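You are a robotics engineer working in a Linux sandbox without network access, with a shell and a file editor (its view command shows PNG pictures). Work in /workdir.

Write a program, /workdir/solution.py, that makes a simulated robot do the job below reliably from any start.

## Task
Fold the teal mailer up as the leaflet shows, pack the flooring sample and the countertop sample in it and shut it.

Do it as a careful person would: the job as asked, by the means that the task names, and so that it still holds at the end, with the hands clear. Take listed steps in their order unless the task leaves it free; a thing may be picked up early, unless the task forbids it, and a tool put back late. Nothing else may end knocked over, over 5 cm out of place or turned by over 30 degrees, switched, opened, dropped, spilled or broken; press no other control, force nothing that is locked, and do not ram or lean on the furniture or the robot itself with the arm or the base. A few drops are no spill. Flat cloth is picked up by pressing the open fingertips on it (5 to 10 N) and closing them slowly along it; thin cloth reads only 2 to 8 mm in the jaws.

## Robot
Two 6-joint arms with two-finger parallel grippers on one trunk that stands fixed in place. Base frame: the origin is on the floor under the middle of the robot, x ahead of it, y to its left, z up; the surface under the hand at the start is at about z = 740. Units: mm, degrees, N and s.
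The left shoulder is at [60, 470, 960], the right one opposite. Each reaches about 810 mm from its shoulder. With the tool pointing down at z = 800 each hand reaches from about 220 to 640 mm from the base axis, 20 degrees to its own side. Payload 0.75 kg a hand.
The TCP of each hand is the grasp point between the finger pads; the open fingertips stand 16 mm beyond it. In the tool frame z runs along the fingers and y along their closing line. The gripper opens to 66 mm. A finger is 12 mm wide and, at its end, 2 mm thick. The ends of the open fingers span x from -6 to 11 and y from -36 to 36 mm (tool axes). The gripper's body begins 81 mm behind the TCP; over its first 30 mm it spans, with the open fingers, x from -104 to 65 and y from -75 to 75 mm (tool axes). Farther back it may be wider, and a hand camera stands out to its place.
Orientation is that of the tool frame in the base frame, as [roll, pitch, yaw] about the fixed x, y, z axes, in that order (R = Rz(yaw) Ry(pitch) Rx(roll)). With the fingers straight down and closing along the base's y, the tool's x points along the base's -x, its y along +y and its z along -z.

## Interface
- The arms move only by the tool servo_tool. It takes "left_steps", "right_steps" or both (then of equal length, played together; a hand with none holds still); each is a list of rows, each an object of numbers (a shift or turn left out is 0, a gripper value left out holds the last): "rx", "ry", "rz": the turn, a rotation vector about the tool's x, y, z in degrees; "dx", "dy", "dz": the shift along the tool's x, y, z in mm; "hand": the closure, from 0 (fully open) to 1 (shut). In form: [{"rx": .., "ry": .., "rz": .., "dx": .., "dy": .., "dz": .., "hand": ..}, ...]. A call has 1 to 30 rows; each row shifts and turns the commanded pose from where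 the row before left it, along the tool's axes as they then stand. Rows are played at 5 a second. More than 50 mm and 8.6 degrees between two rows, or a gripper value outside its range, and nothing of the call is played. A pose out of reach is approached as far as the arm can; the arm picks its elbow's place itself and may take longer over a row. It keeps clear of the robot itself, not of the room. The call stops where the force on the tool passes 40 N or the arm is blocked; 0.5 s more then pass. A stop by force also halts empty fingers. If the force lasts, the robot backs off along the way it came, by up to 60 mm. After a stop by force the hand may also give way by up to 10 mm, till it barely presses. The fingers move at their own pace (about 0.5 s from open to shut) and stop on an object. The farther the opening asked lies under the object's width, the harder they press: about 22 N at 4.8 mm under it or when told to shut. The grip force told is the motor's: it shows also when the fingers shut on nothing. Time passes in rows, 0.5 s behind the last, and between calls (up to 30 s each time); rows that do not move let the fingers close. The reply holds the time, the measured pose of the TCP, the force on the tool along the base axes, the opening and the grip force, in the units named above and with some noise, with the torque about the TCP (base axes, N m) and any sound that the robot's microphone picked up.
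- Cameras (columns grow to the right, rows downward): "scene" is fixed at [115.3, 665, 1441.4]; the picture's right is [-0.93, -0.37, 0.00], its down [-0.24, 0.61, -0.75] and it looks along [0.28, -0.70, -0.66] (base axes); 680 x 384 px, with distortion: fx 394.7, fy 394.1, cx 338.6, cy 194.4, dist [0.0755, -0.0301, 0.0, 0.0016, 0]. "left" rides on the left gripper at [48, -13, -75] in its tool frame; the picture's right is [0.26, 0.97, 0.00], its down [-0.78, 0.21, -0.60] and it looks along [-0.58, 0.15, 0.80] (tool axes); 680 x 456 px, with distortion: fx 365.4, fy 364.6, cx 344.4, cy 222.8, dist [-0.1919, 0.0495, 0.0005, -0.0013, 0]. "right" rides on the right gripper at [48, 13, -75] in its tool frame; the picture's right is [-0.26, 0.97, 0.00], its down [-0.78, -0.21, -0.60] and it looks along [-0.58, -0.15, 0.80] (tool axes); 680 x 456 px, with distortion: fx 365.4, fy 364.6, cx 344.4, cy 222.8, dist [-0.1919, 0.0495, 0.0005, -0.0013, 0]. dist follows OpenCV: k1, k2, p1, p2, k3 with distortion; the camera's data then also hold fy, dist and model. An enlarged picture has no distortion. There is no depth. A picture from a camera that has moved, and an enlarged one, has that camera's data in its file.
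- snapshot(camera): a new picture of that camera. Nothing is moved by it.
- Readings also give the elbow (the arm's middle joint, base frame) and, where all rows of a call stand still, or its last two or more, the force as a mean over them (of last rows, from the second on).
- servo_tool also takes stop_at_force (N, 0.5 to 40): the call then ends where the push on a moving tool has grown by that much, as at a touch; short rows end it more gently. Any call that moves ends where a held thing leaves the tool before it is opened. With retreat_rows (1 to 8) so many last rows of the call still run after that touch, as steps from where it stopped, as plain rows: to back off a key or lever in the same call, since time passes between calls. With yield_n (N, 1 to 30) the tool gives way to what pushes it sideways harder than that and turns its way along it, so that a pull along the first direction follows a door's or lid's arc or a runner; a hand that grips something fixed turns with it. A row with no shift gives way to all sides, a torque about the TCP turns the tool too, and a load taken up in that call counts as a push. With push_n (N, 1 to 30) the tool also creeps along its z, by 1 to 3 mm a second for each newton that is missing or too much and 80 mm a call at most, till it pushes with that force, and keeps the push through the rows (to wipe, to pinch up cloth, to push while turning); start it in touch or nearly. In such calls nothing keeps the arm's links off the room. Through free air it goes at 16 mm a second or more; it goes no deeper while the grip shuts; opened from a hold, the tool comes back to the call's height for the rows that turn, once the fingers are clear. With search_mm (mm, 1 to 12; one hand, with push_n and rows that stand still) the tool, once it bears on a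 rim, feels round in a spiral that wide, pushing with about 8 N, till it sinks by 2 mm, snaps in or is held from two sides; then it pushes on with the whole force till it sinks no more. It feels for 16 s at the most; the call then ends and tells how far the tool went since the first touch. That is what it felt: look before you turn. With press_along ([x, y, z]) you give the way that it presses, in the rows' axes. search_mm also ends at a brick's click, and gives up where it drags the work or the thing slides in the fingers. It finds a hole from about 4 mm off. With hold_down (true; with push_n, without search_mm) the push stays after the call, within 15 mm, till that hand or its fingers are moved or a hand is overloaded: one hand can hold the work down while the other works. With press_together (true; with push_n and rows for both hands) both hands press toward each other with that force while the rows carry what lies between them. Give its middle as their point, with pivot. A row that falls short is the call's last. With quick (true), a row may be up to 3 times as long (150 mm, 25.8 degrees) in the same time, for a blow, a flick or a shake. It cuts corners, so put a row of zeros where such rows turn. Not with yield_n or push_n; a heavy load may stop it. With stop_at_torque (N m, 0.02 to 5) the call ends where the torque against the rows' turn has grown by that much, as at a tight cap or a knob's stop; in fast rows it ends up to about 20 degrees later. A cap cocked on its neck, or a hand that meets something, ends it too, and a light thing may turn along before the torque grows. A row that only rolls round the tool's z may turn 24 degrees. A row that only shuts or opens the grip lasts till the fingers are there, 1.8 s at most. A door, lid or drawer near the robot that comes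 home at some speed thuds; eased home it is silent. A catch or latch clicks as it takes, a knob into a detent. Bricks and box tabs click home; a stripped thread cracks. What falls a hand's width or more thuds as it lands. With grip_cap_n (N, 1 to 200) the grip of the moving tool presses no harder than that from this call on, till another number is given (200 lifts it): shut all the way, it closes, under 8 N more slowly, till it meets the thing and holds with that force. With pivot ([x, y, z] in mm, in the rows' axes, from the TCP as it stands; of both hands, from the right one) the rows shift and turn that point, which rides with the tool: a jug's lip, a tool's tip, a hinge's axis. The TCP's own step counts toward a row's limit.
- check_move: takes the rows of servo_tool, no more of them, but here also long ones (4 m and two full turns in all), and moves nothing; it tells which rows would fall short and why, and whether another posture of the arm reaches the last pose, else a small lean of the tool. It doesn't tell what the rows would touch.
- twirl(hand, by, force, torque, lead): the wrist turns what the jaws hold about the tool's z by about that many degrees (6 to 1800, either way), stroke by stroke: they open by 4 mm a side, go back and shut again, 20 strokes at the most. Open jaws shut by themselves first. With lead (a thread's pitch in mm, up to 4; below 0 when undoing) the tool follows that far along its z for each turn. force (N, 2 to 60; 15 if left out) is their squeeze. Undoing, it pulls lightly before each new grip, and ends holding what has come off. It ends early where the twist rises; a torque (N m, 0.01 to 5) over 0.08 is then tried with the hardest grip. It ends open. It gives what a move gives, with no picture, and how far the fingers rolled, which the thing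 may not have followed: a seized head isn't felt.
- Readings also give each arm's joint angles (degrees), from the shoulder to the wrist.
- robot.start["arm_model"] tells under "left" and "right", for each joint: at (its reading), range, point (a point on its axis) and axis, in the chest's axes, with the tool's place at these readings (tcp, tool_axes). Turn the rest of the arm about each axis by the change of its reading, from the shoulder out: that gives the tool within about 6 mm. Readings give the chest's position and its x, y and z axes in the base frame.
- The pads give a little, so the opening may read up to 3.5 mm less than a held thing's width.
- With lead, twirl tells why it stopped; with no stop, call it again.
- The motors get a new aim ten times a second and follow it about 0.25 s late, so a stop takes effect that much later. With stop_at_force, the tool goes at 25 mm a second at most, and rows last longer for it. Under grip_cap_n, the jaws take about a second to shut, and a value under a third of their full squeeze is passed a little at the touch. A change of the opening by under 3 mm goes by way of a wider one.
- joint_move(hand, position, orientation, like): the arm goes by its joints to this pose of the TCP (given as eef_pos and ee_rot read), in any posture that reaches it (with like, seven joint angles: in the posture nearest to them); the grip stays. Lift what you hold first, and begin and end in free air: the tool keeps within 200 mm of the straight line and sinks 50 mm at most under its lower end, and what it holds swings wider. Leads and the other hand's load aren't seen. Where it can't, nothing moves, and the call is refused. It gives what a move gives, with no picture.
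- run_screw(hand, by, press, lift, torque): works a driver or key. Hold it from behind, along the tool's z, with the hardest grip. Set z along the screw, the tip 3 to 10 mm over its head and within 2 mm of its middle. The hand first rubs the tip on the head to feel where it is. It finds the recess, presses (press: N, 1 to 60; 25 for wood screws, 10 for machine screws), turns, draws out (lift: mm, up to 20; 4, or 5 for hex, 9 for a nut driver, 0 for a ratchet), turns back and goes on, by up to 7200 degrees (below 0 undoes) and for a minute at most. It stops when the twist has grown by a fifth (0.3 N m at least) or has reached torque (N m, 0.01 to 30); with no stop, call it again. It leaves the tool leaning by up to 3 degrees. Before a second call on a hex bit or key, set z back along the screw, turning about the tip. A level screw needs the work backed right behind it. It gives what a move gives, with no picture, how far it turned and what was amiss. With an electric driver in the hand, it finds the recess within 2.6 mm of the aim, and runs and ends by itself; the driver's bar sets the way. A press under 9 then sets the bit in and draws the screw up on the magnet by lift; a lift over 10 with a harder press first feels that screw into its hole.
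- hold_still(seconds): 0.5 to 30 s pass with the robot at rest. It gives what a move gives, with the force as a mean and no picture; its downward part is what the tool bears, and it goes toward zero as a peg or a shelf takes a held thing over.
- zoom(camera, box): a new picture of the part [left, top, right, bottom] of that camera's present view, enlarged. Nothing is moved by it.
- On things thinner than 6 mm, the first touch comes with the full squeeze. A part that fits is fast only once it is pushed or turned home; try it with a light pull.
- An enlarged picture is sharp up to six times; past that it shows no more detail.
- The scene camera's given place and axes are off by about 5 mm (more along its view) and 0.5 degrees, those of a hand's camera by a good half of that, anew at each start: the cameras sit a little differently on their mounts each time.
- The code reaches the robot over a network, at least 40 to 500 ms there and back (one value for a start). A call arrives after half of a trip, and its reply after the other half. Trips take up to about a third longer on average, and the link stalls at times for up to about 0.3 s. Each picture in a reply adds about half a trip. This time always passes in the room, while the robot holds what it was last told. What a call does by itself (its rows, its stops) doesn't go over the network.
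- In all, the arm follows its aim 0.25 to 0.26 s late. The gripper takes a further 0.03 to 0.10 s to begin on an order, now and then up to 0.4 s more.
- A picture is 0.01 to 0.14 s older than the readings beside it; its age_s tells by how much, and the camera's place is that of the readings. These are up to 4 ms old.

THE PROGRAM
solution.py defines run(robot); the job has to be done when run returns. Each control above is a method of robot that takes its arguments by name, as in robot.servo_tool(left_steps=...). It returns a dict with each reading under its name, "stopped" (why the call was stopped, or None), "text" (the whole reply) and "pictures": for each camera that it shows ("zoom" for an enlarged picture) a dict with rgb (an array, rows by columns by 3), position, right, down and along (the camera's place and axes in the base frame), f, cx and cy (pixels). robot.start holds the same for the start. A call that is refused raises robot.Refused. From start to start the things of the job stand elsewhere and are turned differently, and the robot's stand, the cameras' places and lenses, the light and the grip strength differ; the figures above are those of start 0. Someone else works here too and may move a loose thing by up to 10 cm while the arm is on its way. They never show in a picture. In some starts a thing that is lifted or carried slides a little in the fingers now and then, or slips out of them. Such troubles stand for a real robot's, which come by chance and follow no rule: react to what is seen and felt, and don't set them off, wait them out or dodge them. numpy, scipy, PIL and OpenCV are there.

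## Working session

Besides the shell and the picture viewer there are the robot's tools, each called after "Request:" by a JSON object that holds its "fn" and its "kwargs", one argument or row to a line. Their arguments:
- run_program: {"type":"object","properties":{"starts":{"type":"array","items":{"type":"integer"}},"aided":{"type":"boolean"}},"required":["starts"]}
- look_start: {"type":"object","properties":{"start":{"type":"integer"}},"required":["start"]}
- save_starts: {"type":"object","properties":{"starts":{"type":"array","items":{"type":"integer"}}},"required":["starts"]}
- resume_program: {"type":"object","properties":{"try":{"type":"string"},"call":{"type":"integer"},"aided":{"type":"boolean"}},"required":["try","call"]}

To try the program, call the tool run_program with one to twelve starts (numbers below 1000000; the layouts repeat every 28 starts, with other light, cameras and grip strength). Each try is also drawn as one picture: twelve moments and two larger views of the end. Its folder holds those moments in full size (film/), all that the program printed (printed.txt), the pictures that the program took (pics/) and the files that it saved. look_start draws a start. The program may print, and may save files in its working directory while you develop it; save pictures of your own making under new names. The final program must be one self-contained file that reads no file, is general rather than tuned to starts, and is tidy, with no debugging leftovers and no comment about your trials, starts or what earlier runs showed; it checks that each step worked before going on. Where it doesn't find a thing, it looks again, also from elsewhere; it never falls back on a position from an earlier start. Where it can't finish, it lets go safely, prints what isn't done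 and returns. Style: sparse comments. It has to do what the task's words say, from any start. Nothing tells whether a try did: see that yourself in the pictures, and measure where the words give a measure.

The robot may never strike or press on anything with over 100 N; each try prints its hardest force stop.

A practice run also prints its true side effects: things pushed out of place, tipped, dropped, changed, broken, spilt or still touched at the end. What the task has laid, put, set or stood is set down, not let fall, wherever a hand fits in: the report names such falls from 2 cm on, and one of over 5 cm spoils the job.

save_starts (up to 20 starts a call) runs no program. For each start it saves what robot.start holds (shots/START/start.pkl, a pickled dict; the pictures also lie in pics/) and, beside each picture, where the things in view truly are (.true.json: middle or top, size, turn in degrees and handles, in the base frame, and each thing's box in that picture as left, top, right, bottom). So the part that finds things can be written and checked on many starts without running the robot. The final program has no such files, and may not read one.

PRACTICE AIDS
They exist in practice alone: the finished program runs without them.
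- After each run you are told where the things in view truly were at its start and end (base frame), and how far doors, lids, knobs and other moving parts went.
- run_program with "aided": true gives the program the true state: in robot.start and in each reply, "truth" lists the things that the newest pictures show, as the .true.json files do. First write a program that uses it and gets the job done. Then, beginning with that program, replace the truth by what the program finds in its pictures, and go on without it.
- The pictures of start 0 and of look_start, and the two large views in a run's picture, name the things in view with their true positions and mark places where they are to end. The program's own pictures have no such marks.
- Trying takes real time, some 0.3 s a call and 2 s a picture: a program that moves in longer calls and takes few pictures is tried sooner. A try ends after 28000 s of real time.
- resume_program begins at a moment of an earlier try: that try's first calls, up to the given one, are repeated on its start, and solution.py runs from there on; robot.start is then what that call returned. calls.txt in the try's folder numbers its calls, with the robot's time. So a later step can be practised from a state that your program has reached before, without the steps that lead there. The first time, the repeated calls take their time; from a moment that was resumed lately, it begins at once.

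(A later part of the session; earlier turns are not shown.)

```bash
cd /workdir; sed -n 621,870p src/d_job.py; cat dev/mk.py dev/lg.py dev/over.py dev/x_force.py dev/x_drop.py
```

```text
                    self.withdraw(LEFT, RIGHT)
            else:
                raise Failed(f'could not move the {shape.name} aside')
            self.rest(LEFT, RIGHT)
        self.look()

    def filling(self, side):
        """Feels how high the mailer is filled."""
        self.arms.go(side, (self.at(0, 3, 130), self.across(side, 0), 0), (self.at(0, 3, 50),), step=20, swing=7)
        height = 60
        while self.arms[side].point[2] - TABLE < height - 2:
            height = self.arms[side].point[2] - TABLE
            self.arms.land([side], 2)
        self.arms.lift(side, height=130)
        self.rest(side)
        return height

    def pack_sample(self, shape, side, height):
        carried = False

        def action():
            nonlocal side, carried
            if carried:
                state = self.find_leaning(side, shape, height)
                if state is not None:
                    return self.lay_flat(side, shape, state, height)
                if self.filling(side) > height + shape.height / 2:
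                    return
            self.bring(FOR_LID, 20)
            state = self.locate(shape, side)
            if state[0] < NEAR:
                self.park(self.grasp(shape, state), shape)
                state = self.locate(shape, side)
            side, carried = self.grasp(shape, state), True
            self.lay_in(side, shape, height)

        self.until(f'pack the {shape.name}', action, tries=7)

    def pack(self):
        height = 3
        for side, shape in SAMPLES.items():
            self.pack_sample(shape, side, height)
            self.rest(LEFT, RIGHT)
            height += shape.height

    # ------------------------------------------------------------ lid

    def lid_axes(self, angle):
        """The way out along the lid and its inner normal, at an angle from upright toward shut."""
        c, s = cs(angle)
        return c * UP - s * self.v, -c * self.v - s * UP

    def on_lid(self, angle, u, out, inward=0):
        along, normal = self.lid_axes(angle)
        return self.at(u, HALF_DEPTH + WALL * cs(self.angle('back'))[0], 66.5) + out * along + inward * normal

    def swing_lid(self, end, sprung, slant=72, clearance=75):
        """Pinches the tuck flap from the side, brings the lid and the flap to two angles and lets them spring back."""
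        self.arms[RIGHT].tip = TIP
        c, s = cs(slant)

        def at(angle, bend, back=0):
            along = self.lid_axes(angle + bend)[0]
            axes = frame(-c * along - s * self.u, along)
            return self.on_lid(angle, 52, LID) + 36 * along - back * axes[:, 2], axes

        start = lambda: (self.angle('back') + self.angle('lid') - 90, self.angle('tuck'))
        self.arms.go(RIGHT, (*at(*start(), clearance), OPENING, FREE), swing=7, rest=1)
        self.still_there()
        self.arms.go(RIGHT, at(*start()))
        self.arms.pinch(RIGHT)
        self.arms.go(RIGHT, *[at(*angles) for angles in np.linspace(start(), end, 9)], step=6, swing=4)
        self.arms.wait(6)
        self.arms.go(RIGHT, *[at(*angles) for angles in np.linspace(end, sprung, 4)], (*at(*sprung), 30), at(*sprung),
                     at(*sprung, 75), step=15)
        self.state = bent(self.state, {'lid': -8, 'tuck': sprung[1]})

    def look_at_lid(self, lid, tuck):
        """Looks at the lid and its flaps from both sides, given the angles expected."""
        self.stand_back(LEFT, RIGHT)
        self.look(anywhere('lid', lid, -50, 90), anywhere('tuck', tuck, 0, 90),
                  *[anywhere(('wing', side), self.angle(('wing', side)), -20, 100) for side in NAME])

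    def fold_tuck(self):
        def action():
            self.bring(FOR_LID, 20)
            self.hold_front(LEFT, 10, 20)
            self.swing_lid((-5, 112), (-5, 67))
            self.arms.release(LEFT)

        def done():
            self.look_at_lid(-8, 62)
            return self.angle('tuck') > 48

        self.until('fold the tuck flap', action, done)

    def sweep_wing(self, side):
        """Sweeps a wing round to the lid's inside and pinches its crease."""
        self.arms[side].tip = TIP
        along, (c, s) = self.lid_axes(-5)[0], cs(60)
        axes = frame(-c * along - s * side * self.u, along)

        def at(t, gap=OPENING, radius=42, back=0):
            u, inward = radius * np.array(cs(t))
            return self.on_lid(-5, side * (81.8 + u), 45, inward + 2 - gap / 2) - back * axes[:, 2], axes, gap

        self.arms.go(side, (*at(-45, back=70), FREE), at(-45), swing=7)
        self.arms.go(side, *map(at, (-25, -5, 15, 30, 45, 60, 75, 90)), *[at(t, 42 * cs(t)[1] + 12) for t in (105, 120, 135)], step=10)
        self.arms.go(side, at(150, 24, 38), at(163, 15, 35), at(171, 10, 33), rest=25)
        self.arms.go(side, at(160, 22, 36), at(140, 42), at(120, 55), at(100, 62), at(85, back=70), step=15)

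    def fold_wing(self, side):
        def action():
            self.bring(FOR_LID, 20)
            self.hold_front(-side, 10, 20)
            self.sweep_wing(side)
            self.arms.release(-side)
            self.state = bent(self.state, {('wing', side): 100})

        def done():
            self.look_at_lid(-8, self.angle('tuck'))
            return self.angle(('wing', side)) > 85

        self.until(f'fold the {NAME[side]} wing', action, done)

    def hold_rim(self):
        """Holds the mailer down by the top of its left wall, clear of the lid."""
        arm = self.arms[LEFT]
        arm.tip = TIP
        self.arms.go(LEFT, (self.at(-130, -5, 110), self.along(0, -50), 0, FREE), swing=7, rest=1)
        self.still_there()
        self.arms.go(LEFT, (self.at(-88, -5, 76), self.along(0, -50)), step=15)
        self.arms.settle(LEFT)
        self.arms.land([LEFT], 18, 2)
        self.arms.calm(LEFT)
        if arm.point[2] < TABLE + 62:
            raise Failed('the finger missed the wall')

    def push_lid_shut(self):
        """One open hand: its far finger brings the lid down, its near one steers the tuck flap in."""
        self.arms[RIGHT].tip = TIP
        hinge = HALF_DEPTH + WALL * cs(self.angle('back'))[0]

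        def at(ahead, z, gap=OPENING, down=0, lean=22):
            """A waypoint that has the near fingertip that far ahead of the lid's crease."""
            return self.at(-12, hinge - ahead + gap / 2, z), self.across(LEFT, -lean), gap, -down * UP

        def arc(t, radius):
            return at(radius * cs(t)[1], 66.5 + radius * cs(t)[0], lean=np.interp(t, (0, 40), (31, 22)))

        self.arms.go(RIGHT, at(43, 230, lean=31), at(-7, 222, lean=31), arc(-10, 140), arc(-10, 130))
        self.arms.go(RIGHT, *[arc(t, 125) for t in range(0, 51, 10)], step=5)
        self.arms.settle(RIGHT, 2)
        self.arms.go(RIGHT, at(94, 129, 52, 2), at(91.5, 116, 46, 3), step=2.5)
        self.arms.settle(RIGHT, 2, 1.5)
        # The tuck flap stays pinched against the lid till its tip is well below the front wall's top.
        self.arms.go(RIGHT, at(97, 103, 51.5, 6), at(101, 90.5, 61.5, 9), at(104.5, 84, down=10), at(110, 80, down=9), step=1.2)
        self.arms.go(RIGHT, at(119, 77, down=7), at(132, 75, down=5), step=3)
        self.arms.land([RIGHT], 9, 2)
        self.arms.wait(8)

    def square_up(self):
        """Presses the front and back walls upright between the two hands, which draws the lid home."""
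        def at(side, out, z, force=0):
            return self.at(side * 35, side * (HALF_DEPTH + out), z), self.across(side, 20), 0, -side * force * self.v

        self.arms.together({side: [at(side, 18, 120)] for side in NAME}, swing=7, rest=1)
        self.still_there()
        self.arms.together({side: [at(side, 18, 100), at(side, 18, 57)] for side in NAME}, step=15)
        self.arms.together({side: [at(side, 10, 57), at(side, 3, 57, 12)] for side in NAME}, step=1.5, rest=25)
        self.arms.together({side: [at(side, 5, 57), at(side, 18, 57), at(side, 18, 120)] for side in NAME}, step=12)

    def is_shut(self):
        self.look_at_lid(95, 85)
        return self.angle('back') + self.angle('lid') > 174

    def reopen(self):
        """Pulls the lid back up when its tuck flap has missed, and creases the flaps anew."""
        def action():
            self.hold_rim()
            self.state = bent(self.state, {'tuck': 42})
            self.swing_lid((-27, 42), (-12, 42), 90, 50)
            self.arms.lift(LEFT, height=140)

        def done():
            self.look_at_lid(-8, 42)
            return self.angle('lid') < 6

        self.until('open the lid again', action, done)
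        self.fold_tuck()
        for side in NAME:
            if self.angle(('wing', side)) < 85:
                self.fold_wing(side)

    def shut(self):
        def action():
            if 6 < self.angle('lid') < 72:
                self.reopen()
            if self.angle('lid') <= 6:
                self.bring(FOR_LID, 20)
            self.hold_rim()
            self.push_lid_shut()
            self.arms.lift(RIGHT, LEFT, height=140)
            if self.is_shut():
                self.square_up()

        self.until('shut the lid', action, self.is_shut)

    def steps(self):
        return [('finding the mailer', self.calibrate),
                ('making room', self.make_room),
                ('right back ear', lambda: self.fold_back_ear(RIGHT)),
                ('left back ear', lambda: self.fold_back_ear(LEFT)),
                ('front wall', self.fold_front),
                ('right front ear', lambda: self.fold_front_ear(RIGHT)),
                ('left front ear', lambda: self.fold_front_ear(LEFT)),
                ('prying the right side flap', lambda: self.pry_side(RIGHT)),
                ('prying the left side flap', lambda: self.pry_side(LEFT)),
                ('back wall', self.raise_back_wall),
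                ('leaning the lid back', self.lean_lid_back),
                ('right side wall', self.fold_right_side),
                ('left side wall', self.fold_left_side),
                ('packing the samples', self.pack),
                ('tuck flap', self.fold_tuck),
                ('right wing', lambda: self.fold_wing(RIGHT)),
                ('left wing', lambda: self.fold_wing(LEFT)),
                ('shutting the lid', self.shut)]


def run(robot):
    job = Job(robot)
    steps = job.steps()
    for number, (_, step) in enumerate(steps):
        try:
            step()
        except Failed as why:
            with suppress(Failed):
                job.withdraw(LEFT, RIGHT)
            print(f'Stopped: {why}. Not done:', ', '.join(name for name, _ in steps[number:]))
            return
    print('The mailer is folded, packed and shut.')
"""mk.py [last step] | mk.py first last try [extra.py]: builds solution.py with the overlay"""
import sys,os,pickle
a=sys.argv[1:]; s=''.join(open('src/'+f).read() for f in sorted(os.listdir('src')) if f.endswith('.py'))
if a==['final']: open('solution.py','w').write(s); sys.exit()
s+=open('dev/over.py').read()
if len(a)==1: s+='LAST=%s\n'%a[0]
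if len(a)>2:
    l=[l for l in pickle.load(open('runs/%s/log.pkl'%a[2],'rb')) if l[0]=='step' and l[2]==int(a[0])][0]
    s+='FIRST=%s; LAST=%s; RESUME=%r\n'%(a[0],a[1],(l[4],l[5])); print('resume',a[2],'call',l[4])
    for f in a[3:]: s+=open(f).read()
open('solution.py','w').write(s)
"""lg.py RUN [s] : steps+events | lg.py RUN m lo hi : moves | lg.py RUN f lo hi : fits"""
import sys,pickle,glob,numpy as np
NAME={1:'right',-1:'left'}
SHORT={'front wall':'front','back wall':'back','lid':'lid','tuck flap':'tuck'}
for s_,w_ in NAME.items(): SHORT.update({w_+' front ear':('front ear',s_),w_+' back ear':('back ear',s_),w_+' outer wall':('outer',s_),w_+' wall top':('rim',s_),w_+' inner wall':('inner',s_),w_+' lid wing':('wing',s_)})
ORDER=['front','back','lid','tuck']+[(n,s) for s in (1,-1) for n in('front ear','back ear','outer','rim','inner','wing')]
def tag(k): return k[0] if isinstance(k,str) else 'LR'[k[1]>0]+''.join(w[0] for w in k[0].split())
def tang(T): return {SHORT[n[12:]]:t['now'] for n,t in T.items() if n[12:] in SHORT and 'now' in t}
def read(d):
    L=pickle.load(open('runs/%s/log.pkl'%d,'rb')); T={}; out=[]
    for l in L:
        if l[0] in('move','pic'): T={**T,**l[7]}
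        out.append((l,T))
    return out
def pose(T):
    m=T.get('teal mailer'); return 'M%.0f,%.0f,%.0f/%.0f/%.0f'%(*m['centre'],m['yaw'],m['tilt']) if m else 'M?'
def local(T,p):
    m=T['teal mailer']; a=np.radians(m['yaw']); d=p-[*m['centre'][:2],740]; return np.array([d[0]*np.cos(a)+d[1]*np.sin(a),-d[0]*np.sin(a)+d[1]*np.cos(a),d[2]])
def elocal(st,p,rel=False):
    a=np.radians(st[5]); d=p-(0 if rel else np.r_[st[:2],740]); return np.array([d[0]*np.cos(a)+d[1]*np.sin(a),-d[0]*np.sin(a)+d[1]*np.cos(a),d[2]])
def place(w): return '>'.join(n for n,_ in w if n not in('<lambda>','until','action','go','together','play','call','view','zoomed','<listcomp>'))[-42:]
f3=lambda v:'%.0f,%.0f,%.0f'%tuple(v)
def changed(T,last):
    A=tang(T); s=' '.join('%s=%.0f'%(tag(k),A[k]) for k in ORDER if k in A and abs(A[k]-last.get(k,0))>=1); last.update({k:v for k,v in A.items() if abs(v-last.get(k,0))>=1}); return s
if __name__=='__main__':
  for d in sorted(glob.glob('runs/'+sys.argv[1])):
    d=d[5:]; mode=(sys.argv[2:] or 's')[0]; lo,hi=map(int,(sys.argv[3:]+['0','9999'])[:2] if len(sys.argv)!=4 else (sys.argv[3],9999)); last={}; print('==',d); t=0; g=None; w=[]
    for l,T in read(d):
        if l[0]=='move': t=l[2]
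        if l[0] in('move','pic'): w=l[8]
        if l[0]=='fit' and g is None and 'teal mailer' in T: m=T['teal mailer']; g=l[2][[0,1,5]]-[*m['centre'][:2],m['yaw']]
        if not lo<=l[1]<=hi: continue
        if l[0]=='step': print('%d t%.0f %s %s -> [%d %s]'%(l[1],t,pose(T),changed(T,last) if mode=='s' else '',l[2],l[3]))
        elif l[0] in('failed','refused'): print('  ',l[1],'!!',l[2][:90],place(w))
        elif l[0]=='move':
            if mode=='m':
                print(l[1],place(l[8])[-22:],*['%s(%s e%s F%s g%.1f)'%('LR'[h>0],f3(elocal(l[6],a[0])),f3(elocal(l[6],a[0]-a[1],1)),f3(elocal(l[6],a[4],1)),a[3]) for h,a in l[5].items() if h in l[4] or 'both' in sys.argv],pose(T),changed(T,last),l[9] or '',l[10] or '')
            elif l[10] or l[9] and 'held' not in l[9]: print('  ',l[1],place(l[8]),l[10] or '',(l[9] or '')[:60])
        elif l[0]=='fit' and mode in 'fe':
            m=T.get('teal mailer'); A=tang(T); e=l[2][[0,1,5]]-[*m['centre'][:2],m['yaw']]-g; bad=['%s %.0f/%.0f'%(tag(k),l[2][6+i],A[k]) for i,k in enumerate(ORDER) if k in A and abs(l[2][6+i]-A[k])>(4 if mode=='f' else 10)]
            if mode=='f' or bad or np.abs(e).max()>3: print('  ',l[1],place(w)[-26:],'%.1f,%.1f,%.1f'%tuple(e),'hits %d %.2f'%l[4:6],*bad)
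        elif l[0]=='sample' and mode in 'fes':
            s=T.get(l[2]); print('  ',l[1],l[2][:5],place(w)[-12:],f3(l[3][[0,1,5]]),'true',s and f3([*s['centre'][:2],s['yaw']]),l[4],'%.2f'%l[5])


# ================= development overlay =================
import pickle,time,traceback,sys,zlib,base64
np.set_printoptions(precision=1,suppress=True,linewidth=200)
LOG=[]; DRY=False; RESUME=None; FIRST=0; LAST=99
class Spy:
    """counts calls, logs the truth, hides it from the program"""
    def __init__(s,robot):
        s.r=robot; s.start=robot.start; s.Refused=robot.Refused; s.n=0; s.moved=0; s.t=robot.start.get('t',0); s.T={}; s.job=None; s.see(robot.start)
    def see(s,r):
        s.t=r.get('t',s.t); s.T={t['name']:t for t in r.get('truth') or []}
    def where(s):
        f=sys._getframe(2); o=[]
        while f and f.f_code.co_name!='run': o.append((f.f_code.co_name,f.f_lineno)); f=f.f_back
        return o[::-1]
    def __getattr__(s,name):
        def call(**k):
            try: r=getattr(s.r,name)(**k)
            except s.Refused as e: s.n+=1; LOG.append(('refused',s.n,str(e),s.where())); raise
            s.n+=1; s.see(r); j=s.job
            if not j or DRY: return r
            if name in('snapshot','zoom'):
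                p=dict(next(iter(r['pictures'].values()))); p['rgb']=cv2.imencode('.jpg',p['rgb'],[1,93])[1]
                LOG.append(('pic',s.n,k['camera'],p,{h:(a.q.copy(),a.gap) for h,a in j.arms.arm.items()},j.state.copy(),{k:v.copy() for k,v in j.calibration.items()},s.T,s.where()))
            else:
                if name=='servo_tool': s.moved=s.n
                for a in j.arms.arm.values(): a.read(r)
                LOG.append(('move',s.n,s.t,name,[h for h in NAME if NAME[h]+'_steps' in k],{h:(a.point,a.goal,a.axes,a.gap,np.array(r[a.name+'_contact_force']),a.q.copy(),a.shift.copy()) for h,a in j.arms.arm.items()},j.state.copy(),s.T,s.where(),r.get('stopped'),r.get('heard'),r['text'] if r.get('stopped') or 'reach' in r['text'] else ''))
            return r
        return call
def dump(j):
    sc=dict(vars(j.scene),maps=None,clear=np.zeros(j.scene.clear.shape,bool))
    return base64.b85encode(zlib.compress(pickle.dumps(({k:v for k,v in vars(j).items() if k not in('robot','arms','scene')},{h:dict(vars(a),command=tuple(a.command)) for h,a in j.arms.arm.items()},sc))))
def restore(spy):
    spy.n,blob=RESUME; V,A,sc=pickle.loads(zlib.decompress(base64.b85decode(blob))); j=Job.__new__(Job); vars(j).update(V); j.robot=spy; j.arms=Arms(spy); j.scene=View.__new__(View); vars(j.scene).update(sc)
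    for h,a in j.arms.arm.items(): vars(a).update(A[h]); a.command=Row(*a.command); DRY or a.read(spy.start)
    return j
_fit=Sight.fit; _sample=Sight.fit_sample; _init=Failed.__init__
def fit(s,*a):
    f=_fit(s,*a); LOG.append(('fit',s.robot.n,f.state.copy(),0,f.hits,f.share,[(len(m.index),m.tried) for m in f.matches])); return f
def fit_sample(s,shape,*a,**k):
    f=_sample(s,shape,*a,**k); LOG.append(('sample',s.robot.n,shape.name,(a[1] if f is None else f).copy(),int(f is not None),0)); return f
def init(s,why): _init(s,why); LOG.append(('failed',SPY[0].n,why)); DRY and DRY.failed(why)
Sight.fit=fit; Sight.fit_sample=fit_sample; Failed.__init__=init; SPY=[]
def run(robot):
    t0=time.time(); spy=robot if isinstance(robot,Spy) else Spy(robot); SPY.append(spy); name=''
    try:
        j=spy.job=restore(spy) if RESUME else Job(spy)
        for k,(name,step) in list(enumerate(j.steps()))[FIRST:LAST+1]:
            LOG.append(('step',spy.n,k,name,spy.moved,dump(j))); step()
            if DRY: DRY.report(name)
        LOG.append(('step',spy.n,k+1,'end',spy.moved,dump(j)))
    except Failed as e:
        print('FAILED',name,e)
        if DRY: raise
    except Exception as e:
        print('CRASH',repr(e),[(f.name,f.lineno) for f in traceback.extract_tb(e.__traceback__)][1:])
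        if DRY: raise
    finally:
        print('real',round(time.time()-t0),'t',round(spy.t))
        if not DRY: pickle.dump(LOG,open('log.pkl','wb'))
_push=Job.push_lid_shut
def push(s):
    if not hasattr(s,'forced') and int(abs(s.robot.start['left_eef_pos'][1]*10))%4==0:
        s.forced=1; print('forced shut failure'); d=-14*s.v[:2]; s.state[:2]+=d
        try: _push(s)
        finally: s.state[:2]-=d
    else: _push(s)
Job.push_lid_shut=push
_lay=Job.lay_in
def lay(s,side,shape,height):
    m=int(abs(s.robot.start['left_eef_pos'][0]*10))%5
    if not hasattr(s,'dropped') and m<4 and (height>10)==(m%2==1):
        s.dropped=1; u=(72,68,110,118)[m]; print('forced drop',shape.name,u)
        s.arms.go(side,(s.arms[side].goal+25*UP,),step=15); s.arms.go(side,(s.at(side*200,-10,33),s.across(side,0)),step=25); s.look()
        s.arms.go(side,(s.at(side*180,0,95),s.across(side,0)),(s.at(side*u,3,92),),step=20,rest=2); s.arms.grip(side,OPENING); raise Failed('forced drop')
    _lay(s,side,shape,height)
Job.lay_in=lay
_fl=Job.find_leaning
def fl(s,side,shape,h):
    r=_fl(s,side,shape,h); t=s.robot.T.get(shape.name); print('leaning',None if r is None else r.round(),t and (t['centre'],t['tilt'],t['yaw'])); return r
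Job.find_leaning=fl
```

```bash
cd /workdir; python3 dev/lg.py '083_start68' s 560 1100; python3 dev/lg.py 083_start68 m 770 870 both
```

```text
== 083_start68
   587 fold_left_side>fold_side>roll_side click, click 
615 t1185 M342,1,741/-90/0 f=87 b=85 l=-34 t=-1 Rfe=90 Rbe=90 Ro=90 Rr=92 Ri=87 Lfe=90 Lbe=90 Lo=90 Lr=93 Li=86 -> [13 packing the samples]
   617 floor sample>grasp 398,-406,125 true 402,-410,-54 1 0.00
   621 floor sample>grasp 398,-406,125 true 402,-410,-54 1 0.00
   639 count sample>grasp 359,305,0 true 359,305,-180 1 0.00
   643 count sample>grasp 358,303,-1 true 359,305,-180 1 0.00
   652 !! forced drop pack>pack_sample>lay>grip
   684 count _sample>peer 222,490,0 true 331,49,-89 0 0.00
   691 count _sample>peer 222,494,175 true 331,49,-89 0 0.00
   698 count _sample>peer 286,490,0 true 331,49,-89 0 0.00
   705 count _sample>peer 342,58,250 true 331,49,-89 0 0.00
   713 count _sample>peer 342,-10,90 true 331,49,-89 0 0.00
   720 count _sample>peer 346,-10,265 true 331,49,-89 0 0.00
   727 count _sample>peer 358,-22,200 true 331,49,-89 0 0.00
   734 count _sample>peer 342,-14,90 true 331,49,-89 0 0.00
   735 !! the countertop sample was not found pack>pack_sample>locate>find_sample>rest
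760 t1441 M342,1,741/-90/0  -> [14 tuck flap]
785 t1499 M343,1,741/-90/0 l=-7 t=61 -> [15 right wing]
803 t1547 M343,1,741/-90/0 b=86 l=-11 Rw=91 -> [16 left wing]
839 t1644 M348,-7,741/-94/0 b=85 l=-6 Lw=76 -> [17 shutting the lid]
   860 shut>push>push_lid_shut>settle  stopped in row 1 (right hand): the force on the tool passed 
   862 !! an arm was stopped: stopped in row 1 (right hand): the force on the tool passed its limit  shut>push>push_lid_shut>settle>halt>sync
   881 !! the fingers missed the card shut>bring>slide>hold_front>pinch>grip
   926 shut>push>push_lid_shut  stopped in row 28 (right hand): the force on the tool passed
   928 !! an arm was stopped: stopped in row 28 (right hand): the force on the tool passed its limit shut>push>push_lid_shut>halt>sync
   980 shut>push>push_lid_shut  stopped in row 27 (right hand): the force on the tool passed
   982 !! an arm was stopped: stopped in row 27 (right hand): the force on the tool passed its limit shut>push>push_lid_shut>halt>sync
   1033 shut>push>push_lid_shut  stopped in row 3 (right hand): the force on the tool passed 
   1037 !! an arm was stopped: stopped in row 3 (right hand): the force on the tool passed its limit  shut>push>push_lid_shut>halt>sync
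   1049 !! could not shut the lid shut>is_shut>look_at_lid>look
== 083_start68
770 fold_tuck>swing_lid R(131,152,192 e7,-11,-9 F2,-9,2 g65.7) L(-7,-57,49 e-0,-0,-1 F-5,-2,14 g2.4) M342,1,741/-90/0 f=87 b=85 l=-34 t=-1 Rfe=90 Rbe=90 Ro=90 Rr=92 Ri=88 Lfe=90 Lbe=90 Lo=90 Lr=93 Li=86  
771 fold_tuck>swing_lid R(123,163,195 e-0,-1,-6 F2,-9,2 g65.7) L(-7,-57,49 e-0,0,-1 F-5,-3,14 g2.4) M342,1,741/-90/0   
775 fold_tuck>swing_lid R(52,150,174 e-0,-0,-8 F6,-8,2 g65.7) L(-7,-58,49 e0,0,-1 F-4,-2,14 g2.4) M342,1,741/-90/0   
776 k>swing_lid>pinch>grip R(50,152,173 e-2,1,-9 F5,-8,2 g2.2) L(-7,-58,49 e0,0,-0 F-5,-1,14 g2.4) M343,1,741/-90/0 l=-35 t=5  
777 fold_tuck>swing_lid R(50,56,186 e-2,19,21 F-1,2,7 g2.2) L(-7,-58,49 e1,0,-1 F-4,-2,13 g2.4) M343,1,741/-90/0 l=-5 t=78  
778 fold_tuck>swing_lid R(50,39,170 e-2,2,6 F2,-3,10 g2.2) L(-7,-58,49 e1,0,-1 F-4,-1,14 g2.4) M343,1,741/-90/0 l=3 t=104  
779 ld_tuck>swing_lid>wait R(50,40,170 e-2,2,6 F4,-1,10 g2.2) L(-7,-58,49 e1,1,-1 F-4,-1,13 g2.4) M343,1,741/-90/0   
780 fold_tuck>swing_lid R(122,19,198 e-2,-1,-5 F-4,5,-6 g30.3) L(-6,-58,49 e1,1,-1 F-4,-2,14 g2.4) M343,1,741/-90/0   
781 fold_tuck>release R(122,18,199 e-1,-2,-5 F-4,3,-5 g30.3) L(-28,-57,111 e3,2,-4 F8,5,-3 g30.5) M343,1,741/-90/0 l=-7 t=61  
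782 look_at_lid>stand_back R(338,11,219 e2,2,-1 F-1,1,-3 g66.2) L(-330,14,218 e4,4,-2 F1,-0,-6 g63.0) M343,1,741/-90/0   
785 t1499 M343,1,741/-90/0  -> [15 right wing]
786 fold_wing>hold_front R(338,14,221 e2,3,1 F1,0,-2 g66.2) L(-18,-56,136 e3,2,-3 F-8,-5,-2 g42.3) M343,1,741/-90/0   
790 fold_wing>hold_front R(338,14,221 e2,3,1 F-1,1,-2 g66.2) L(-6,-57,48 e4,1,-3 F-8,-3,2 g42.3) M343,1,741/-90/0   
791 wing>hold_front>settle R(338,13,221 e2,3,1 F-1,1,-1 g66.2) L(-8,-57,49 e2,1,-2 F8,6,-3 g42.3) M343,1,741/-90/0   
792 >hold_front>pinch>grip R(338,13,222 e2,3,2 F-0,1,-2 g66.2) L(-8,-57,49 e2,0,-2 F7,4,0 g2.7) M343,1,742/-90/0   
793 _wing>hold_front>press R(338,13,222 e2,3,2 F-1,1,-2 g66.2) L(-9,-58,49 e-1,-1,-1 F-0,-0,16 g2.7) M343,1,742/-90/0   
794 >hold_front>press>calm R(338,14,222 e2,3,2 F-1,1,-1 g66.2) L(-9,-58,49 e-1,-1,-1 F-3,-2,7 g2.7) M343,1,741/-90/0   
795 fold_wing>sweep_wing R(113,128,100 e2,1,-6 F4,-6,3 g66.2) L(-9,-58,49 e-1,-1,-1 F-3,-2,9 g2.7) M343,1,741/-90/0   
796 fold_wing>sweep_wing R(54,56,106 e2,0,-6 F7,-6,3 g41.7) L(-9,-58,49 e-1,-1,-1 F-2,-2,10 g2.7) M343,1,741/-90/0 Rw=129  
797 fold_wing>sweep_wing R(50,65,106 e1,1,-6 F3,-3,3 g10.3) L(-9,-58,49 e-1,-1,-1 F-2,-1,10 g2.7) M343,1,741/-90/0 b=86 Rw=167  
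798 fold_wing>sweep_wing R(147,56,142 e1,-3,-5 F-4,6,-4 g65.5) L(-9,-58,49 e-1,-1,-1 F-2,-1,10 g2.7) M343,1,741/-90/0 Rw=91  
799 fold_wing>release R(147,55,142 e1,-3,-5 F-3,5,-4 g65.5) L(-29,-58,110 e3,1,-5 F9,4,-3 g30.4) M343,1,741/-90/0 l=-11  
800 look_at_lid>stand_back R(337,10,215 e0,-1,-5 F-2,5,-1 g65.5) L(-331,12,218 e3,3,-2 F1,1,-5 g64.6) M343,1,741/-90/0   
803 t1547 M343,1,741/-90/0  -> [16 left wing]
804 fold_wing>hold_front R(21,-59,135 e1,-1,-4 F7,-4,-0 g41.5) L(-331,14,221 e3,5,1 F0,2,-3 g64.6) M343,1,741/-90/0   
808 fold_wing>hold_front R(12,-61,50 e2,-3,-1 F7,-3,2 g41.5) L(-331,15,221 e3,5,1 F2,3,-3 g64.6) M343,1,741/-90/0   
809 wing>hold_front>settle R(10,-58,51 e-0,-1,-0 F6,-4,2 g41.5) L(-331,15,221 e3,5,1 F0,3,-2 g64.6) M343,1,741/-90/0   
810 >hold_front>pinch>grip R(9,-58,51 e-1,-1,0 F5,-3,3 g2.7) L(-331,15,222 e3,5,2 F1,3,-2 g64.6) M342,1,742/-90/0   
811 _wing>hold_front>press R(9,-58,51 e0,0,-0 F-4,2,21 g2.7) L(-331,15,222 e3,5,2 F1,3,-2 g64.6) M342,1,741/-90/0   
812 >hold_front>press>calm R(9,-58,51 e0,0,-0 F-5,4,11 g2.7) L(-331,15,222 e3,5,2 F0,3,-1 g64.6) M342,1,741/-90/0   
813 fold_wing>sweep_wing R(9,-58,51 e0,-0,-0 F-6,4,10 g2.7) L(-110,126,99 e1,-0,-7 F-4,-8,4 g64.6) M342,1,742/-90/0 Lw=2  
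814 fold_wing>sweep_wing R(10,-59,51 e1,-0,-0 F-5,1,10 g2.7) L(-50,56,106 e2,1,-6 F-6,-7,3 g42.5) M342,0,741/-90/0 b=85 Lw=127  
815 fold_wing>sweep_wing R(10,-58,51 e1,0,-0 F-5,3,8 g2.7) L(-42,58,104 e7,-6,-7 F3,-8,0 g38.4) M343,-1,742/-91/0 Lw=131  
816 fold_wing>sweep_wing R(11,-58,51 e2,1,-0 F-3,2,10 g2.7) L(-144,60,141 e2,2,-6 F3,7,-5 g65.5) M343,-1,741/-91/0 Lw=76  
817 fold_wing>release R(34,-62,115 e0,-2,-2 F-7,3,-3 g29.6) L(-145,60,142 e1,1,-6 F3,6,-5 g65.5) M343,-1,741/-91/0 l=-14  
818 look_at_lid>stand_back R(334,14,219 e-2,3,-1 F-1,1,-4 g64.9) L(-333,10,214 e2,1,-6 F1,5,-2 g65.5) M343,-1,741/-91/0   
822 fold_wing>hold_front R(20,-59,135 e-0,-1,-4 F8,-4,-1 g41.5) L(-334,5,216 e2,0,-4 F-0,3,-2 g65.5) M343,-1,741/-91/0   
826 fold_wing>hold_front R(11,-60,47 e1,-2,-4 F6,-3,3 g41.5) L(-334,5,216 e2,0,-4 F-0,2,-2 g65.5) M343,-1,741/-91/0   
827 wing>hold_front>settle R(6,-56,50 e-4,1,-1 F1,-0,-4 g41.5) L(-334,5,216 e2,0,-4 F1,3,-2 g65.5) M343,-1,741/-91/0   
828 >hold_front>pinch>grip R(5,-56,52 e-5,2,1 F-1,0,0 g2.7) L(-335,5,217 e1,0,-3 F1,3,-2 g65.5) M344,0,742/-90/0   
829 _wing>hold_front>press R(7,-56,51 e2,-0,-1 F6,-1,18 g2.7) L(-335,5,217 e1,0,-3 F-0,2,-2 g65.5) M344,-2,742/-90/0   
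830 >hold_front>press>calm R(6,-56,51 e2,-0,-1 F8,-4,15 g2.7) L(-335,5,217 e1,0,-3 F-0,3,-1 g65.5) M344,-2,741/-90/0   
831 fold_wing>sweep_wing R(6,-56,51 e1,-0,-1 F6,-4,14 g2.7) L(-107,127,100 e4,-1,-6 F-4,-7,4 g65.5) M344,-1,741/-90/0   
832 fold_wing>sweep_wing R(7,-52,51 e3,3,-1 F6,-0,15 g3.5) L(-58,65,108 e-6,9,-4 F-12,-6,5 g51.1) M348,-8,741/-95/0 l=-12 Lw=83  
833 fold_wing>sweep_wing R(8,-51,51 e3,4,-1 F5,0,15 g3.5) L(-51,70,108 e-2,5,-4 F-9,-7,5 g51.0) M349,-11,741/-98/0 Lw=85  
834 fold_wing>sweep_wing R(7,-52,50 e2,4,-1 F3,1,13 g3.0) L(-142,59,144 e4,-1,-3 F3,7,-5 g65.0) M348,-8,742/-95/0 Lw=76  
835 fold_wing>release R(31,-56,114 e3,1,-4 F-8,3,-3 g29.9) L(-143,59,144 e3,-1,-3 F3,6,-5 g65.0) M348,-7,741/-94/0 l=-6  
836 look_at_lid>stand_back R(333,17,218 e-1,2,-2 F-2,-0,-5 g65.1) L(-334,5,216 e2,0,-4 F1,7,-1 g65.0) M348,-7,741/-94/0   
839 t1644 M348,-7,741/-94/0  -> [17 shutting the lid]
840 shut>hold_rim R(325,36,220 e-1,3,0 F-1,1,-3 g65.1) L(-128,-6,105 e2,-1,-5 F-4,-5,3 g0.0) M348,-7,741/-94/0   
844 shut>hold_rim R(326,36,221 e-1,4,1 F-1,1,-2 g65.1) L(-86,-4,73 e2,1,-3 F-4,-6,3 g0.0) M348,-7,741/-94/0   
845 shut>hold_rim>settle R(326,36,221 e-1,4,1 F-1,1,-2 g65.1) L(-88,-2,74 e0,3,-2 F4,7,-5 g0.0) M348,-7,741/-94/0   
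846 shut>hold_rim>settle R(326,36,221 e-1,4,1 F-1,1,-2 g65.1) L(-89,-4,77 e-1,1,1 F4,7,-5 g0.0) M348,-7,741/-94/0   
847 shut>hold_rim>settle R(326,36,221 e-1,4,1 F-1,2,-2 g65.1) L(-87,-6,76 e1,-1,0 F-4,-5,4 g0.0) M348,-7,741/-94/0   
848 shut>hold_rim>land R(326,36,221 e-1,4,1 F-1,2,-2 g65.1) L(-86,-6,75 e2,-1,1 F-3,-4,3 g0.0) M348,-7,741/-94/0   
849 shut>hold_rim>land R(326,36,222 e-1,4,2 F-0,1,-2 g65.1) L(-86,-6,72 e2,-1,-0 F-2,-4,4 g0.0) M348,-7,741/-94/0   
850 shut>hold_rim>land R(326,36,222 e-1,4,2 F-1,3,-2 g65.1) L(-86,-7,68 e2,-2,-2 F-4,-5,4 g0.0) M348,-7,741/-94/0   
851 shut>hold_rim>land R(326,36,222 e-1,4,2 F-0,2,-1 g65.1) L(-85,-7,68 e3,-2,0 F-3,-5,4 g0.0) M348,-7,741/-94/0   
852 shut>hold_rim>land R(326,36,222 e-1,4,2 F-0,3,-1 g65.1) L(-84,-7,67 e0,-0,-1 F-1,-1,26 g0.0) M348,-7,741/-94/0   
853 shut>hold_rim>calm R(326,36,222 e-1,4,2 F-1,3,-1 g65.1) L(-84,-7,67 e1,-0,-1 F-2,-1,13 g0.0) M348,-7,741/-94/0   
854 hut>push>push_lid_shut R(-12,117,200 e0,-1,6 F-3,3,2 g65.1) L(-83,-7,67 e1,-0,-1 F-2,-2,13 g0.0) M348,-7,741/-94/0   
855 hut>push>push_lid_shut R(-11,4,151 e1,4,4 F-12,9,2 g66.2) L(-83,-7,67 e2,-0,-1 F-1,-2,13 g0.0) M348,-7,741/-94/0 l=24 t=77 Lw=78  
856 h>push_lid_shut>settle R(-12,4,149 e-0,4,2 F7,1,6 g66.2) L(-83,-7,67 e2,-0,-1 F-2,-1,12 g0.0) M348,-7,741/-95/0 t=61  
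857 h>push_lid_shut>settle R(-10,2,143 e2,2,-3 F-4,8,8 g66.2) L(-83,-8,67 e2,-1,-1 F-1,-2,12 g0.0) M344,-8,741/-97/0 Lr=95  
858 hut>push>push_lid_shut R(-12,7,139 e0,13,23 F11,2,29 g63.6) L(-83,-7,67 e2,-0,-2 F-1,-3,14 g0.0) M344,-7,742/-97/0 l=21 t=71 Lw=76  
859 h>push_lid_shut>settle R(-13,6,135 e-1,12,19 F16,2,33 g66.0) L(-83,-7,67 e2,-0,-2 F-3,-4,16 g0.0) M344,-7,741/-97/0 l=22 t=74  
860 h>push_lid_shut>settle R(-13,11,136 e-1,17,20 F-3,5,2 g60.8) L(-83,-8,67 e2,-1,-1 F-0,-5,4 g0.0) M343,-7,741/-97/0 b=91 l=8 t=84 stopped in row 1 (right hand): the force on the tool passed its limit at 42 N (the readings are from after the stop); the commanded pose is now the measured one 
861 _shut>settle>halt>sync R(-12,10,137 e0,-1,0 F4,-2,-2 g53.6) L(-83,-9,67 e1,-2,-0 F-1,-1,-0 g0.0) M319,-4,742/-98/0 l=-6 t=99 Lr=94  
862 _shut>settle>halt>sync R(-12,11,137 e1,-0,0 F-1,1,-1 g53.6) L(-83,-9,67 e0,-2,-0 F0,-2,1 g0.0) M320,-4,742/-97/0   
   862 !! an arm was stopped: stopped in row 1 (right hand): the force on the tool passed its limit  shut>push>push_lid_shut>settle>halt>sync
863 shut>withdraw>release R(-14,10,137 e-2,-1,1 F-1,0,-2 g53.3) L(-121,-7,96 e0,0,-3 F3,6,-5 g25.0) M319,-1,742/-97/0   
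864 shut>withdraw>lift R(-14,11,137 e-2,-1,1 F0,-1,-2 g53.3) L(-122,-7,126 e-1,0,-4 F0,-2,-5 g25.0) M319,-1,742/-97/0   
865 shut>withdraw>release R(7,9,182 e-1,-0,0 F-8,5,-1 g66.0) L(-122,-7,128 e-0,1,-2 F2,2,-4 g25.0) M319,-2,741/-97/0 l=-2 t=61  
866 shut>withdraw>lift R(8,10,182 e-1,1,1 F-3,2,2 g66.0) L(-121,-6,128 e-0,1,-2 F2,3,-4 g25.0) M319,-2,741/-97/0   
867 shut>withdraw>rest R(254,-7,169 e-0,-1,-1 F-5,3,-2 g66.0) L(-264,-48,169 e-1,1,-1 F-0,1,-6 g65.6) M319,-2,741/-97/0   
```

```bash
cd /workdir; python3 dev/lg.py '083_start75' s 600 1200;  python3 dev/lg.py '083_start75' f 700 1200
```

```text
== 083_start75
614 t1119 M340,-7,741/-90/0 f=88 b=85 l=-33 t=-1 Rfe=90 Rbe=90 Ro=90 Rr=92 Ri=88 Lfe=90 Lbe=90 Lo=90 Lr=90 Li=90 -> [13 packing the samples]
   616 floor sample>grasp 456,-335,153 true 455,-344,153 1 0.00
   620 floor sample>grasp 455,-334,152 true 455,-344,153 1 0.00
   639 count sample>grasp 351,310,0 true 350,305,0 1 0.00
   643 count sample>grasp 350,309,0 true 350,305,0 1 0.00
660 t1198 M340,-7,741/-90/0  -> [14 tuck flap]
685 t1255 M340,-5,741/-90/0 l=-9 t=61 -> [15 right wing]
703 t1304 M339,-4,741/-90/0 b=86 l=-11 Rw=94 -> [16 left wing]
721 t1351 M340,-5,741/-89/0 b=85 l=-4 Lw=98 -> [17 shutting the lid]
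   785 !! an arm was stopped: out of reach shut>reopen>swing_lid>halt>sync
   817 !! an arm was stopped: out of reach shut>reopen>swing_lid>halt>sync
   847 !! an arm was stopped: out of reach shut>reopen>swing_lid>halt>sync
   880 !! an arm was stopped: out of reach shut>reopen>swing_lid>halt>sync
   890 !! could not open the lid again shut>reopen>done>look_at_lid>look
   920 !! an arm was stopped: out of reach shut>reopen>swing_lid>halt>sync
   953 !! an arm was stopped: out of reach shut>reopen>swing_lid>halt>sync
   985 !! an arm was stopped: out of reach shut>reopen>swing_lid>halt>sync
   1018 !! an arm was stopped: out of reach shut>reopen>swing_lid>halt>sync
   1028 !! could not open the lid again shut>reopen>done>look_at_lid>look
   1059 !! an arm was stopped: out of reach shut>reopen>swing_lid>halt>sync
   1092 !! an arm was stopped: out of reach shut>reopen>swing_lid>halt>sync
   1126 !! an arm was stopped: out of reach shut>reopen>swing_lid>halt>sync
   1158 !! an arm was stopped: out of reach shut>reopen>swing_lid>halt>sync
   1168 !! could not open the lid again shut>reopen>done>look_at_lid>look
   1176 !! could not shut the lid shut>is_shut>look_at_lid>look
== 083_start75
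   703 wing>done>look_at_lid>look -0.7,-3.0,-0.0 hits 435 0.96
703 t1304 M339,-4,741/-90/0  -> [16 left wing]
   707 old_front>still_there>look -0.6,-4.0,0.2 hits 253 0.98
   721 wing>done>look_at_lid>look -0.8,-2.2,-0.4 hits 444 0.95 l -9/-4
721 t1351 M340,-5,741/-89/0  -> [17 shutting the lid]
   725 >hold_rim>still_there>look -0.6,-2.1,-0.4 hits 318 0.93
   757 t>is_shut>look_at_lid>look -49.1,-32.7,-31.9 hits 39 0.08 l -1/54 Rw -17/94 Lw -25/98
   757 t>is_shut>look_at_lid>look 0.4,-3.0,-0.2 hits 391 0.98 Rw 101/94
   761 t>is_shut>look_at_lid>look 0.3,-2.4,-0.2 hits 327 0.99 Rw 106/94
   765 >hold_rim>still_there>look 0.6,-1.5,-0.4 hits 273 0.94 Rw 107/94
   780 swing_lid>still_there>look 1.3,-2.4,-0.6 hits 238 0.93 t 42/61 Rw 108/94
   785 !! an arm was stopped: out of reach shut>reopen>swing_lid>halt>sync
   791 shut>reopen>look 1.1,-1.0,0.6 hits 175 0.69 l 55/19 t 42/49 Rw 108/94
   791 shut>reopen>look 1.3,-1.5,0.6 hits 170 0.68 l 56/19 t 42/49 Rw 108/94
   795 open>done>look_at_lid>look -0.3,-1.5,-0.3 hits 381 0.98 Rw 113/94
   799 >hold_rim>still_there>look 0.7,-1.7,0.0 hits 297 0.95 Rw 112/94
   812 swing_lid>still_there>look 1.9,-2.8,0.5 hits 212 0.90 Rw 112/94
   817 !! an arm was stopped: out of reach shut>reopen>swing_lid>halt>sync
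   823 shut>reopen>look 0.7,-1.9,0.6 hits 192 0.92 Rw 111/95
   827 open>done>look_at_lid>look -0.6,-1.8,0.2 hits 400 0.97 Rw 116/95
   831 >hold_rim>still_there>look -0.0,-1.6,0.4 hits 297 0.95 Rw 116/95
   842 swing_lid>still_there>look 2.2,-2.5,0.7 hits 207 0.86 Rw 116/95
   847 !! an arm was stopped: out of reach shut>reopen>swing_lid>halt>sync
   853 shut>reopen>look 0.7,-2.0,0.8 hits 192 0.92 Rw 116/95
   857 open>done>look_at_lid>look -0.7,-1.8,0.3 hits 394 0.95 Rw 121/95
   861 >hold_rim>still_there>look 0.6,-1.5,0.3 hits 295 0.95 Rw 121/95
   875 swing_lid>still_there>look 2.1,-1.9,1.0 hits 202 0.83 Rw 121/95
   880 !! an arm was stopped: out of reach shut>reopen>swing_lid>halt>sync
   886 shut>reopen>look 0.7,-2.1,0.4 hits 181 0.87 Rw 121/95
   890 open>done>look_at_lid>look -1.0,-1.9,-0.3 hits 422 0.98 Rw 126/95
   890 !! could not open the lid again shut>reopen>done>look_at_lid>look
   894 shut>look 0.7,-2.2,0.3 hits 191 0.91 Rw 126/95
   898 t>is_shut>look_at_lid>look -0.8,-1.9,-0.2 hits 387 0.96 Rw 130/95
   902 >hold_rim>still_there>look -0.3,-1.9,-0.3 hits 287 0.94 Rw 131/95
   915 swing_lid>still_there>look 3.0,-1.8,0.9 hits 202 0.82 Rw 130/95
   920 !! an arm was stopped: out of reach shut>reopen>swing_lid>halt>sync
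   926 shut>reopen>look 1.2,-1.4,0.7 hits 200 0.94 Rw 130/95
   930 open>done>look_at_lid>look 0.0,-1.4,0.3 hits 389 0.95 Rw 135/95
   934 >hold_rim>still_there>look 0.6,-1.0,0.1 hits 282 0.92 Rw 135/95
   948 swing_lid>still_there>look 2.8,-0.3,1.0 hits 176 0.76 Rw 135/95
   953 !! an arm was stopped: out of reach shut>reopen>swing_lid>halt>sync
   959 shut>reopen>look 0.7,-2.0,0.9 hits 215 0.97 Rw 135/95
   963 open>done>look_at_lid>look -0.8,-1.8,0.4 hits 420 0.96 Rw 138/95
   967 >hold_rim>still_there>look -0.7,-2.2,0.4 hits 306 0.92 Rw 139/95
   980 swing_lid>still_there>look 1.3,-2.3,1.1 hits 172 0.79 Rw 139/95
   985 !! an arm was stopped: out of reach shut>reopen>swing_lid>halt>sync
   991 shut>reopen>look 0.8,-2.0,0.2 hits 210 0.94 l 14/4 Rw 139/95
   995 open>done>look_at_lid>look -1.1,-1.7,-0.3 hits 389 0.94 l 18/4 Rw 143/95
   999 >hold_rim>still_there>look -0.6,-2.3,-0.2 hits 300 0.92 Rw 143/95
   1013 swing_lid>still_there>look 1.5,-1.9,0.7 hits 162 0.78 Rw 142/95
   1018 !! an arm was stopped: out of reach shut>reopen>swing_lid>halt>sync
   1024 shut>reopen>look 0.8,-1.5,0.9 hits 225 0.97 l 15/3 Rw 142/95
   1028 open>done>look_at_lid>look -0.8,-1.4,0.4 hits 403 0.95 l 17/3 Rw 146/95
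   1028 !! could not open the lid again shut>reopen>done>look_at_lid>look
   1032 shut>look 0.5,-1.6,0.7 hits 226 0.97 l 17/3 Rw 146/95
   1036 t>is_shut>look_at_lid>look -0.8,-1.6,0.5 hits 406 0.96 l 17/3 Rw 150/95
   1040 >hold_rim>still_there>look -0.6,-2.0,0.3 hits 309 0.92 Rw 152/95
   1054 swing_lid>still_there>look 1.3,-2.3,1.2 hits 164 0.74 Rw 152/95
   1054 swing_lid>still_there>look 0.9,-2.8,0.9 hits 173 0.78 Rw 152/95
   1059 !! an arm was stopped: out of reach shut>reopen>swing_lid>halt>sync
   1065 shut>reopen>look 1.3,-1.8,0.3 hits 223 0.97 l 15/2 t 51/45 Rw 152/95
   1069 open>done>look_at_lid>look -0.4,-1.3,-0.1 hits 401 0.96 l 18/2 Rw 155/95
   1073 >hold_rim>still_there>look -0.2,-2.0,-0.1 hits 313 0.91 Rw 156/95
   1087 swing_lid>still_there>look 1.2,-2.2,0.6 hits 165 0.73 Rw 155/95
   1087 swing_lid>still_there>look 0.9,-2.9,0.3 hits 176 0.78 Rw 155/95
   1092 !! an arm was stopped: out of reach shut>reopen>swing_lid>halt>sync
   1098 shut>reopen>look 1.0,-1.1,0.2 hits 223 0.98 l 15/1 t 50/46 Rw 155/95
   1102 open>done>look_at_lid>look -0.3,-0.8,-0.1 hits 399 0.95 l 16/1 Rw 158/95
   1106 >hold_rim>still_there>look -0.1,-1.6,-0.1 hits 319 0.91 Rw 156/95
   1121 swing_lid>still_there>look 2.1,-2.7,0.5 hits 164 0.73 Rw 156/95
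   1121 swing_lid>still_there>look 1.6,-3.3,0.2 hits 168 0.75 Rw 156/95
   1126 !! an arm was stopped: out of reach shut>reopen>swing_lid>halt>sync
   1132 shut>reopen>look 1.5,-1.6,0.3 hits 230 0.98 l 14/1 Rw 156/95
   1136 open>done>look_at_lid>look -0.3,-1.0,-0.2 hits 400 0.96 l 17/1 Rw 158/95
   1140 >hold_rim>still_there>look 0.1,-2.1,-0.4 hits 314 0.89 Rw 156/95
   1153 swing_lid>still_there>look 2.2,-2.0,0.4 hits 167 0.73 Rw 156/95
   1153 swing_lid>still_there>look 1.9,-2.5,0.1 hits 177 0.77 Rw 156/95
   1158 !! an arm was stopped: out of reach shut>reopen>swing_lid>halt>sync
   1164 shut>reopen>look 0.9,-1.3,1.1 hits 232 0.98 l 15/1 t 50/44 Rw 156/95
   1168 open>done>look_at_lid>look -0.9,-1.2,0.5 hits 394 0.96 l 18/1 Rw 158/95
   1168 !! could not open the lid again shut>reopen>done>look_at_lid>look
   1172 shut>look 0.6,-1.4,1.0 hits 220 0.98 l 17/1 Rw 158/95
   1176 t>is_shut>look_at_lid>look -0.8,-1.0,0.7 hits 405 0.97 l 18/1 t 49/44 Rw 161/95
   1176 !! could not shut the lid shut>is_shut>look_at_lid>look
```

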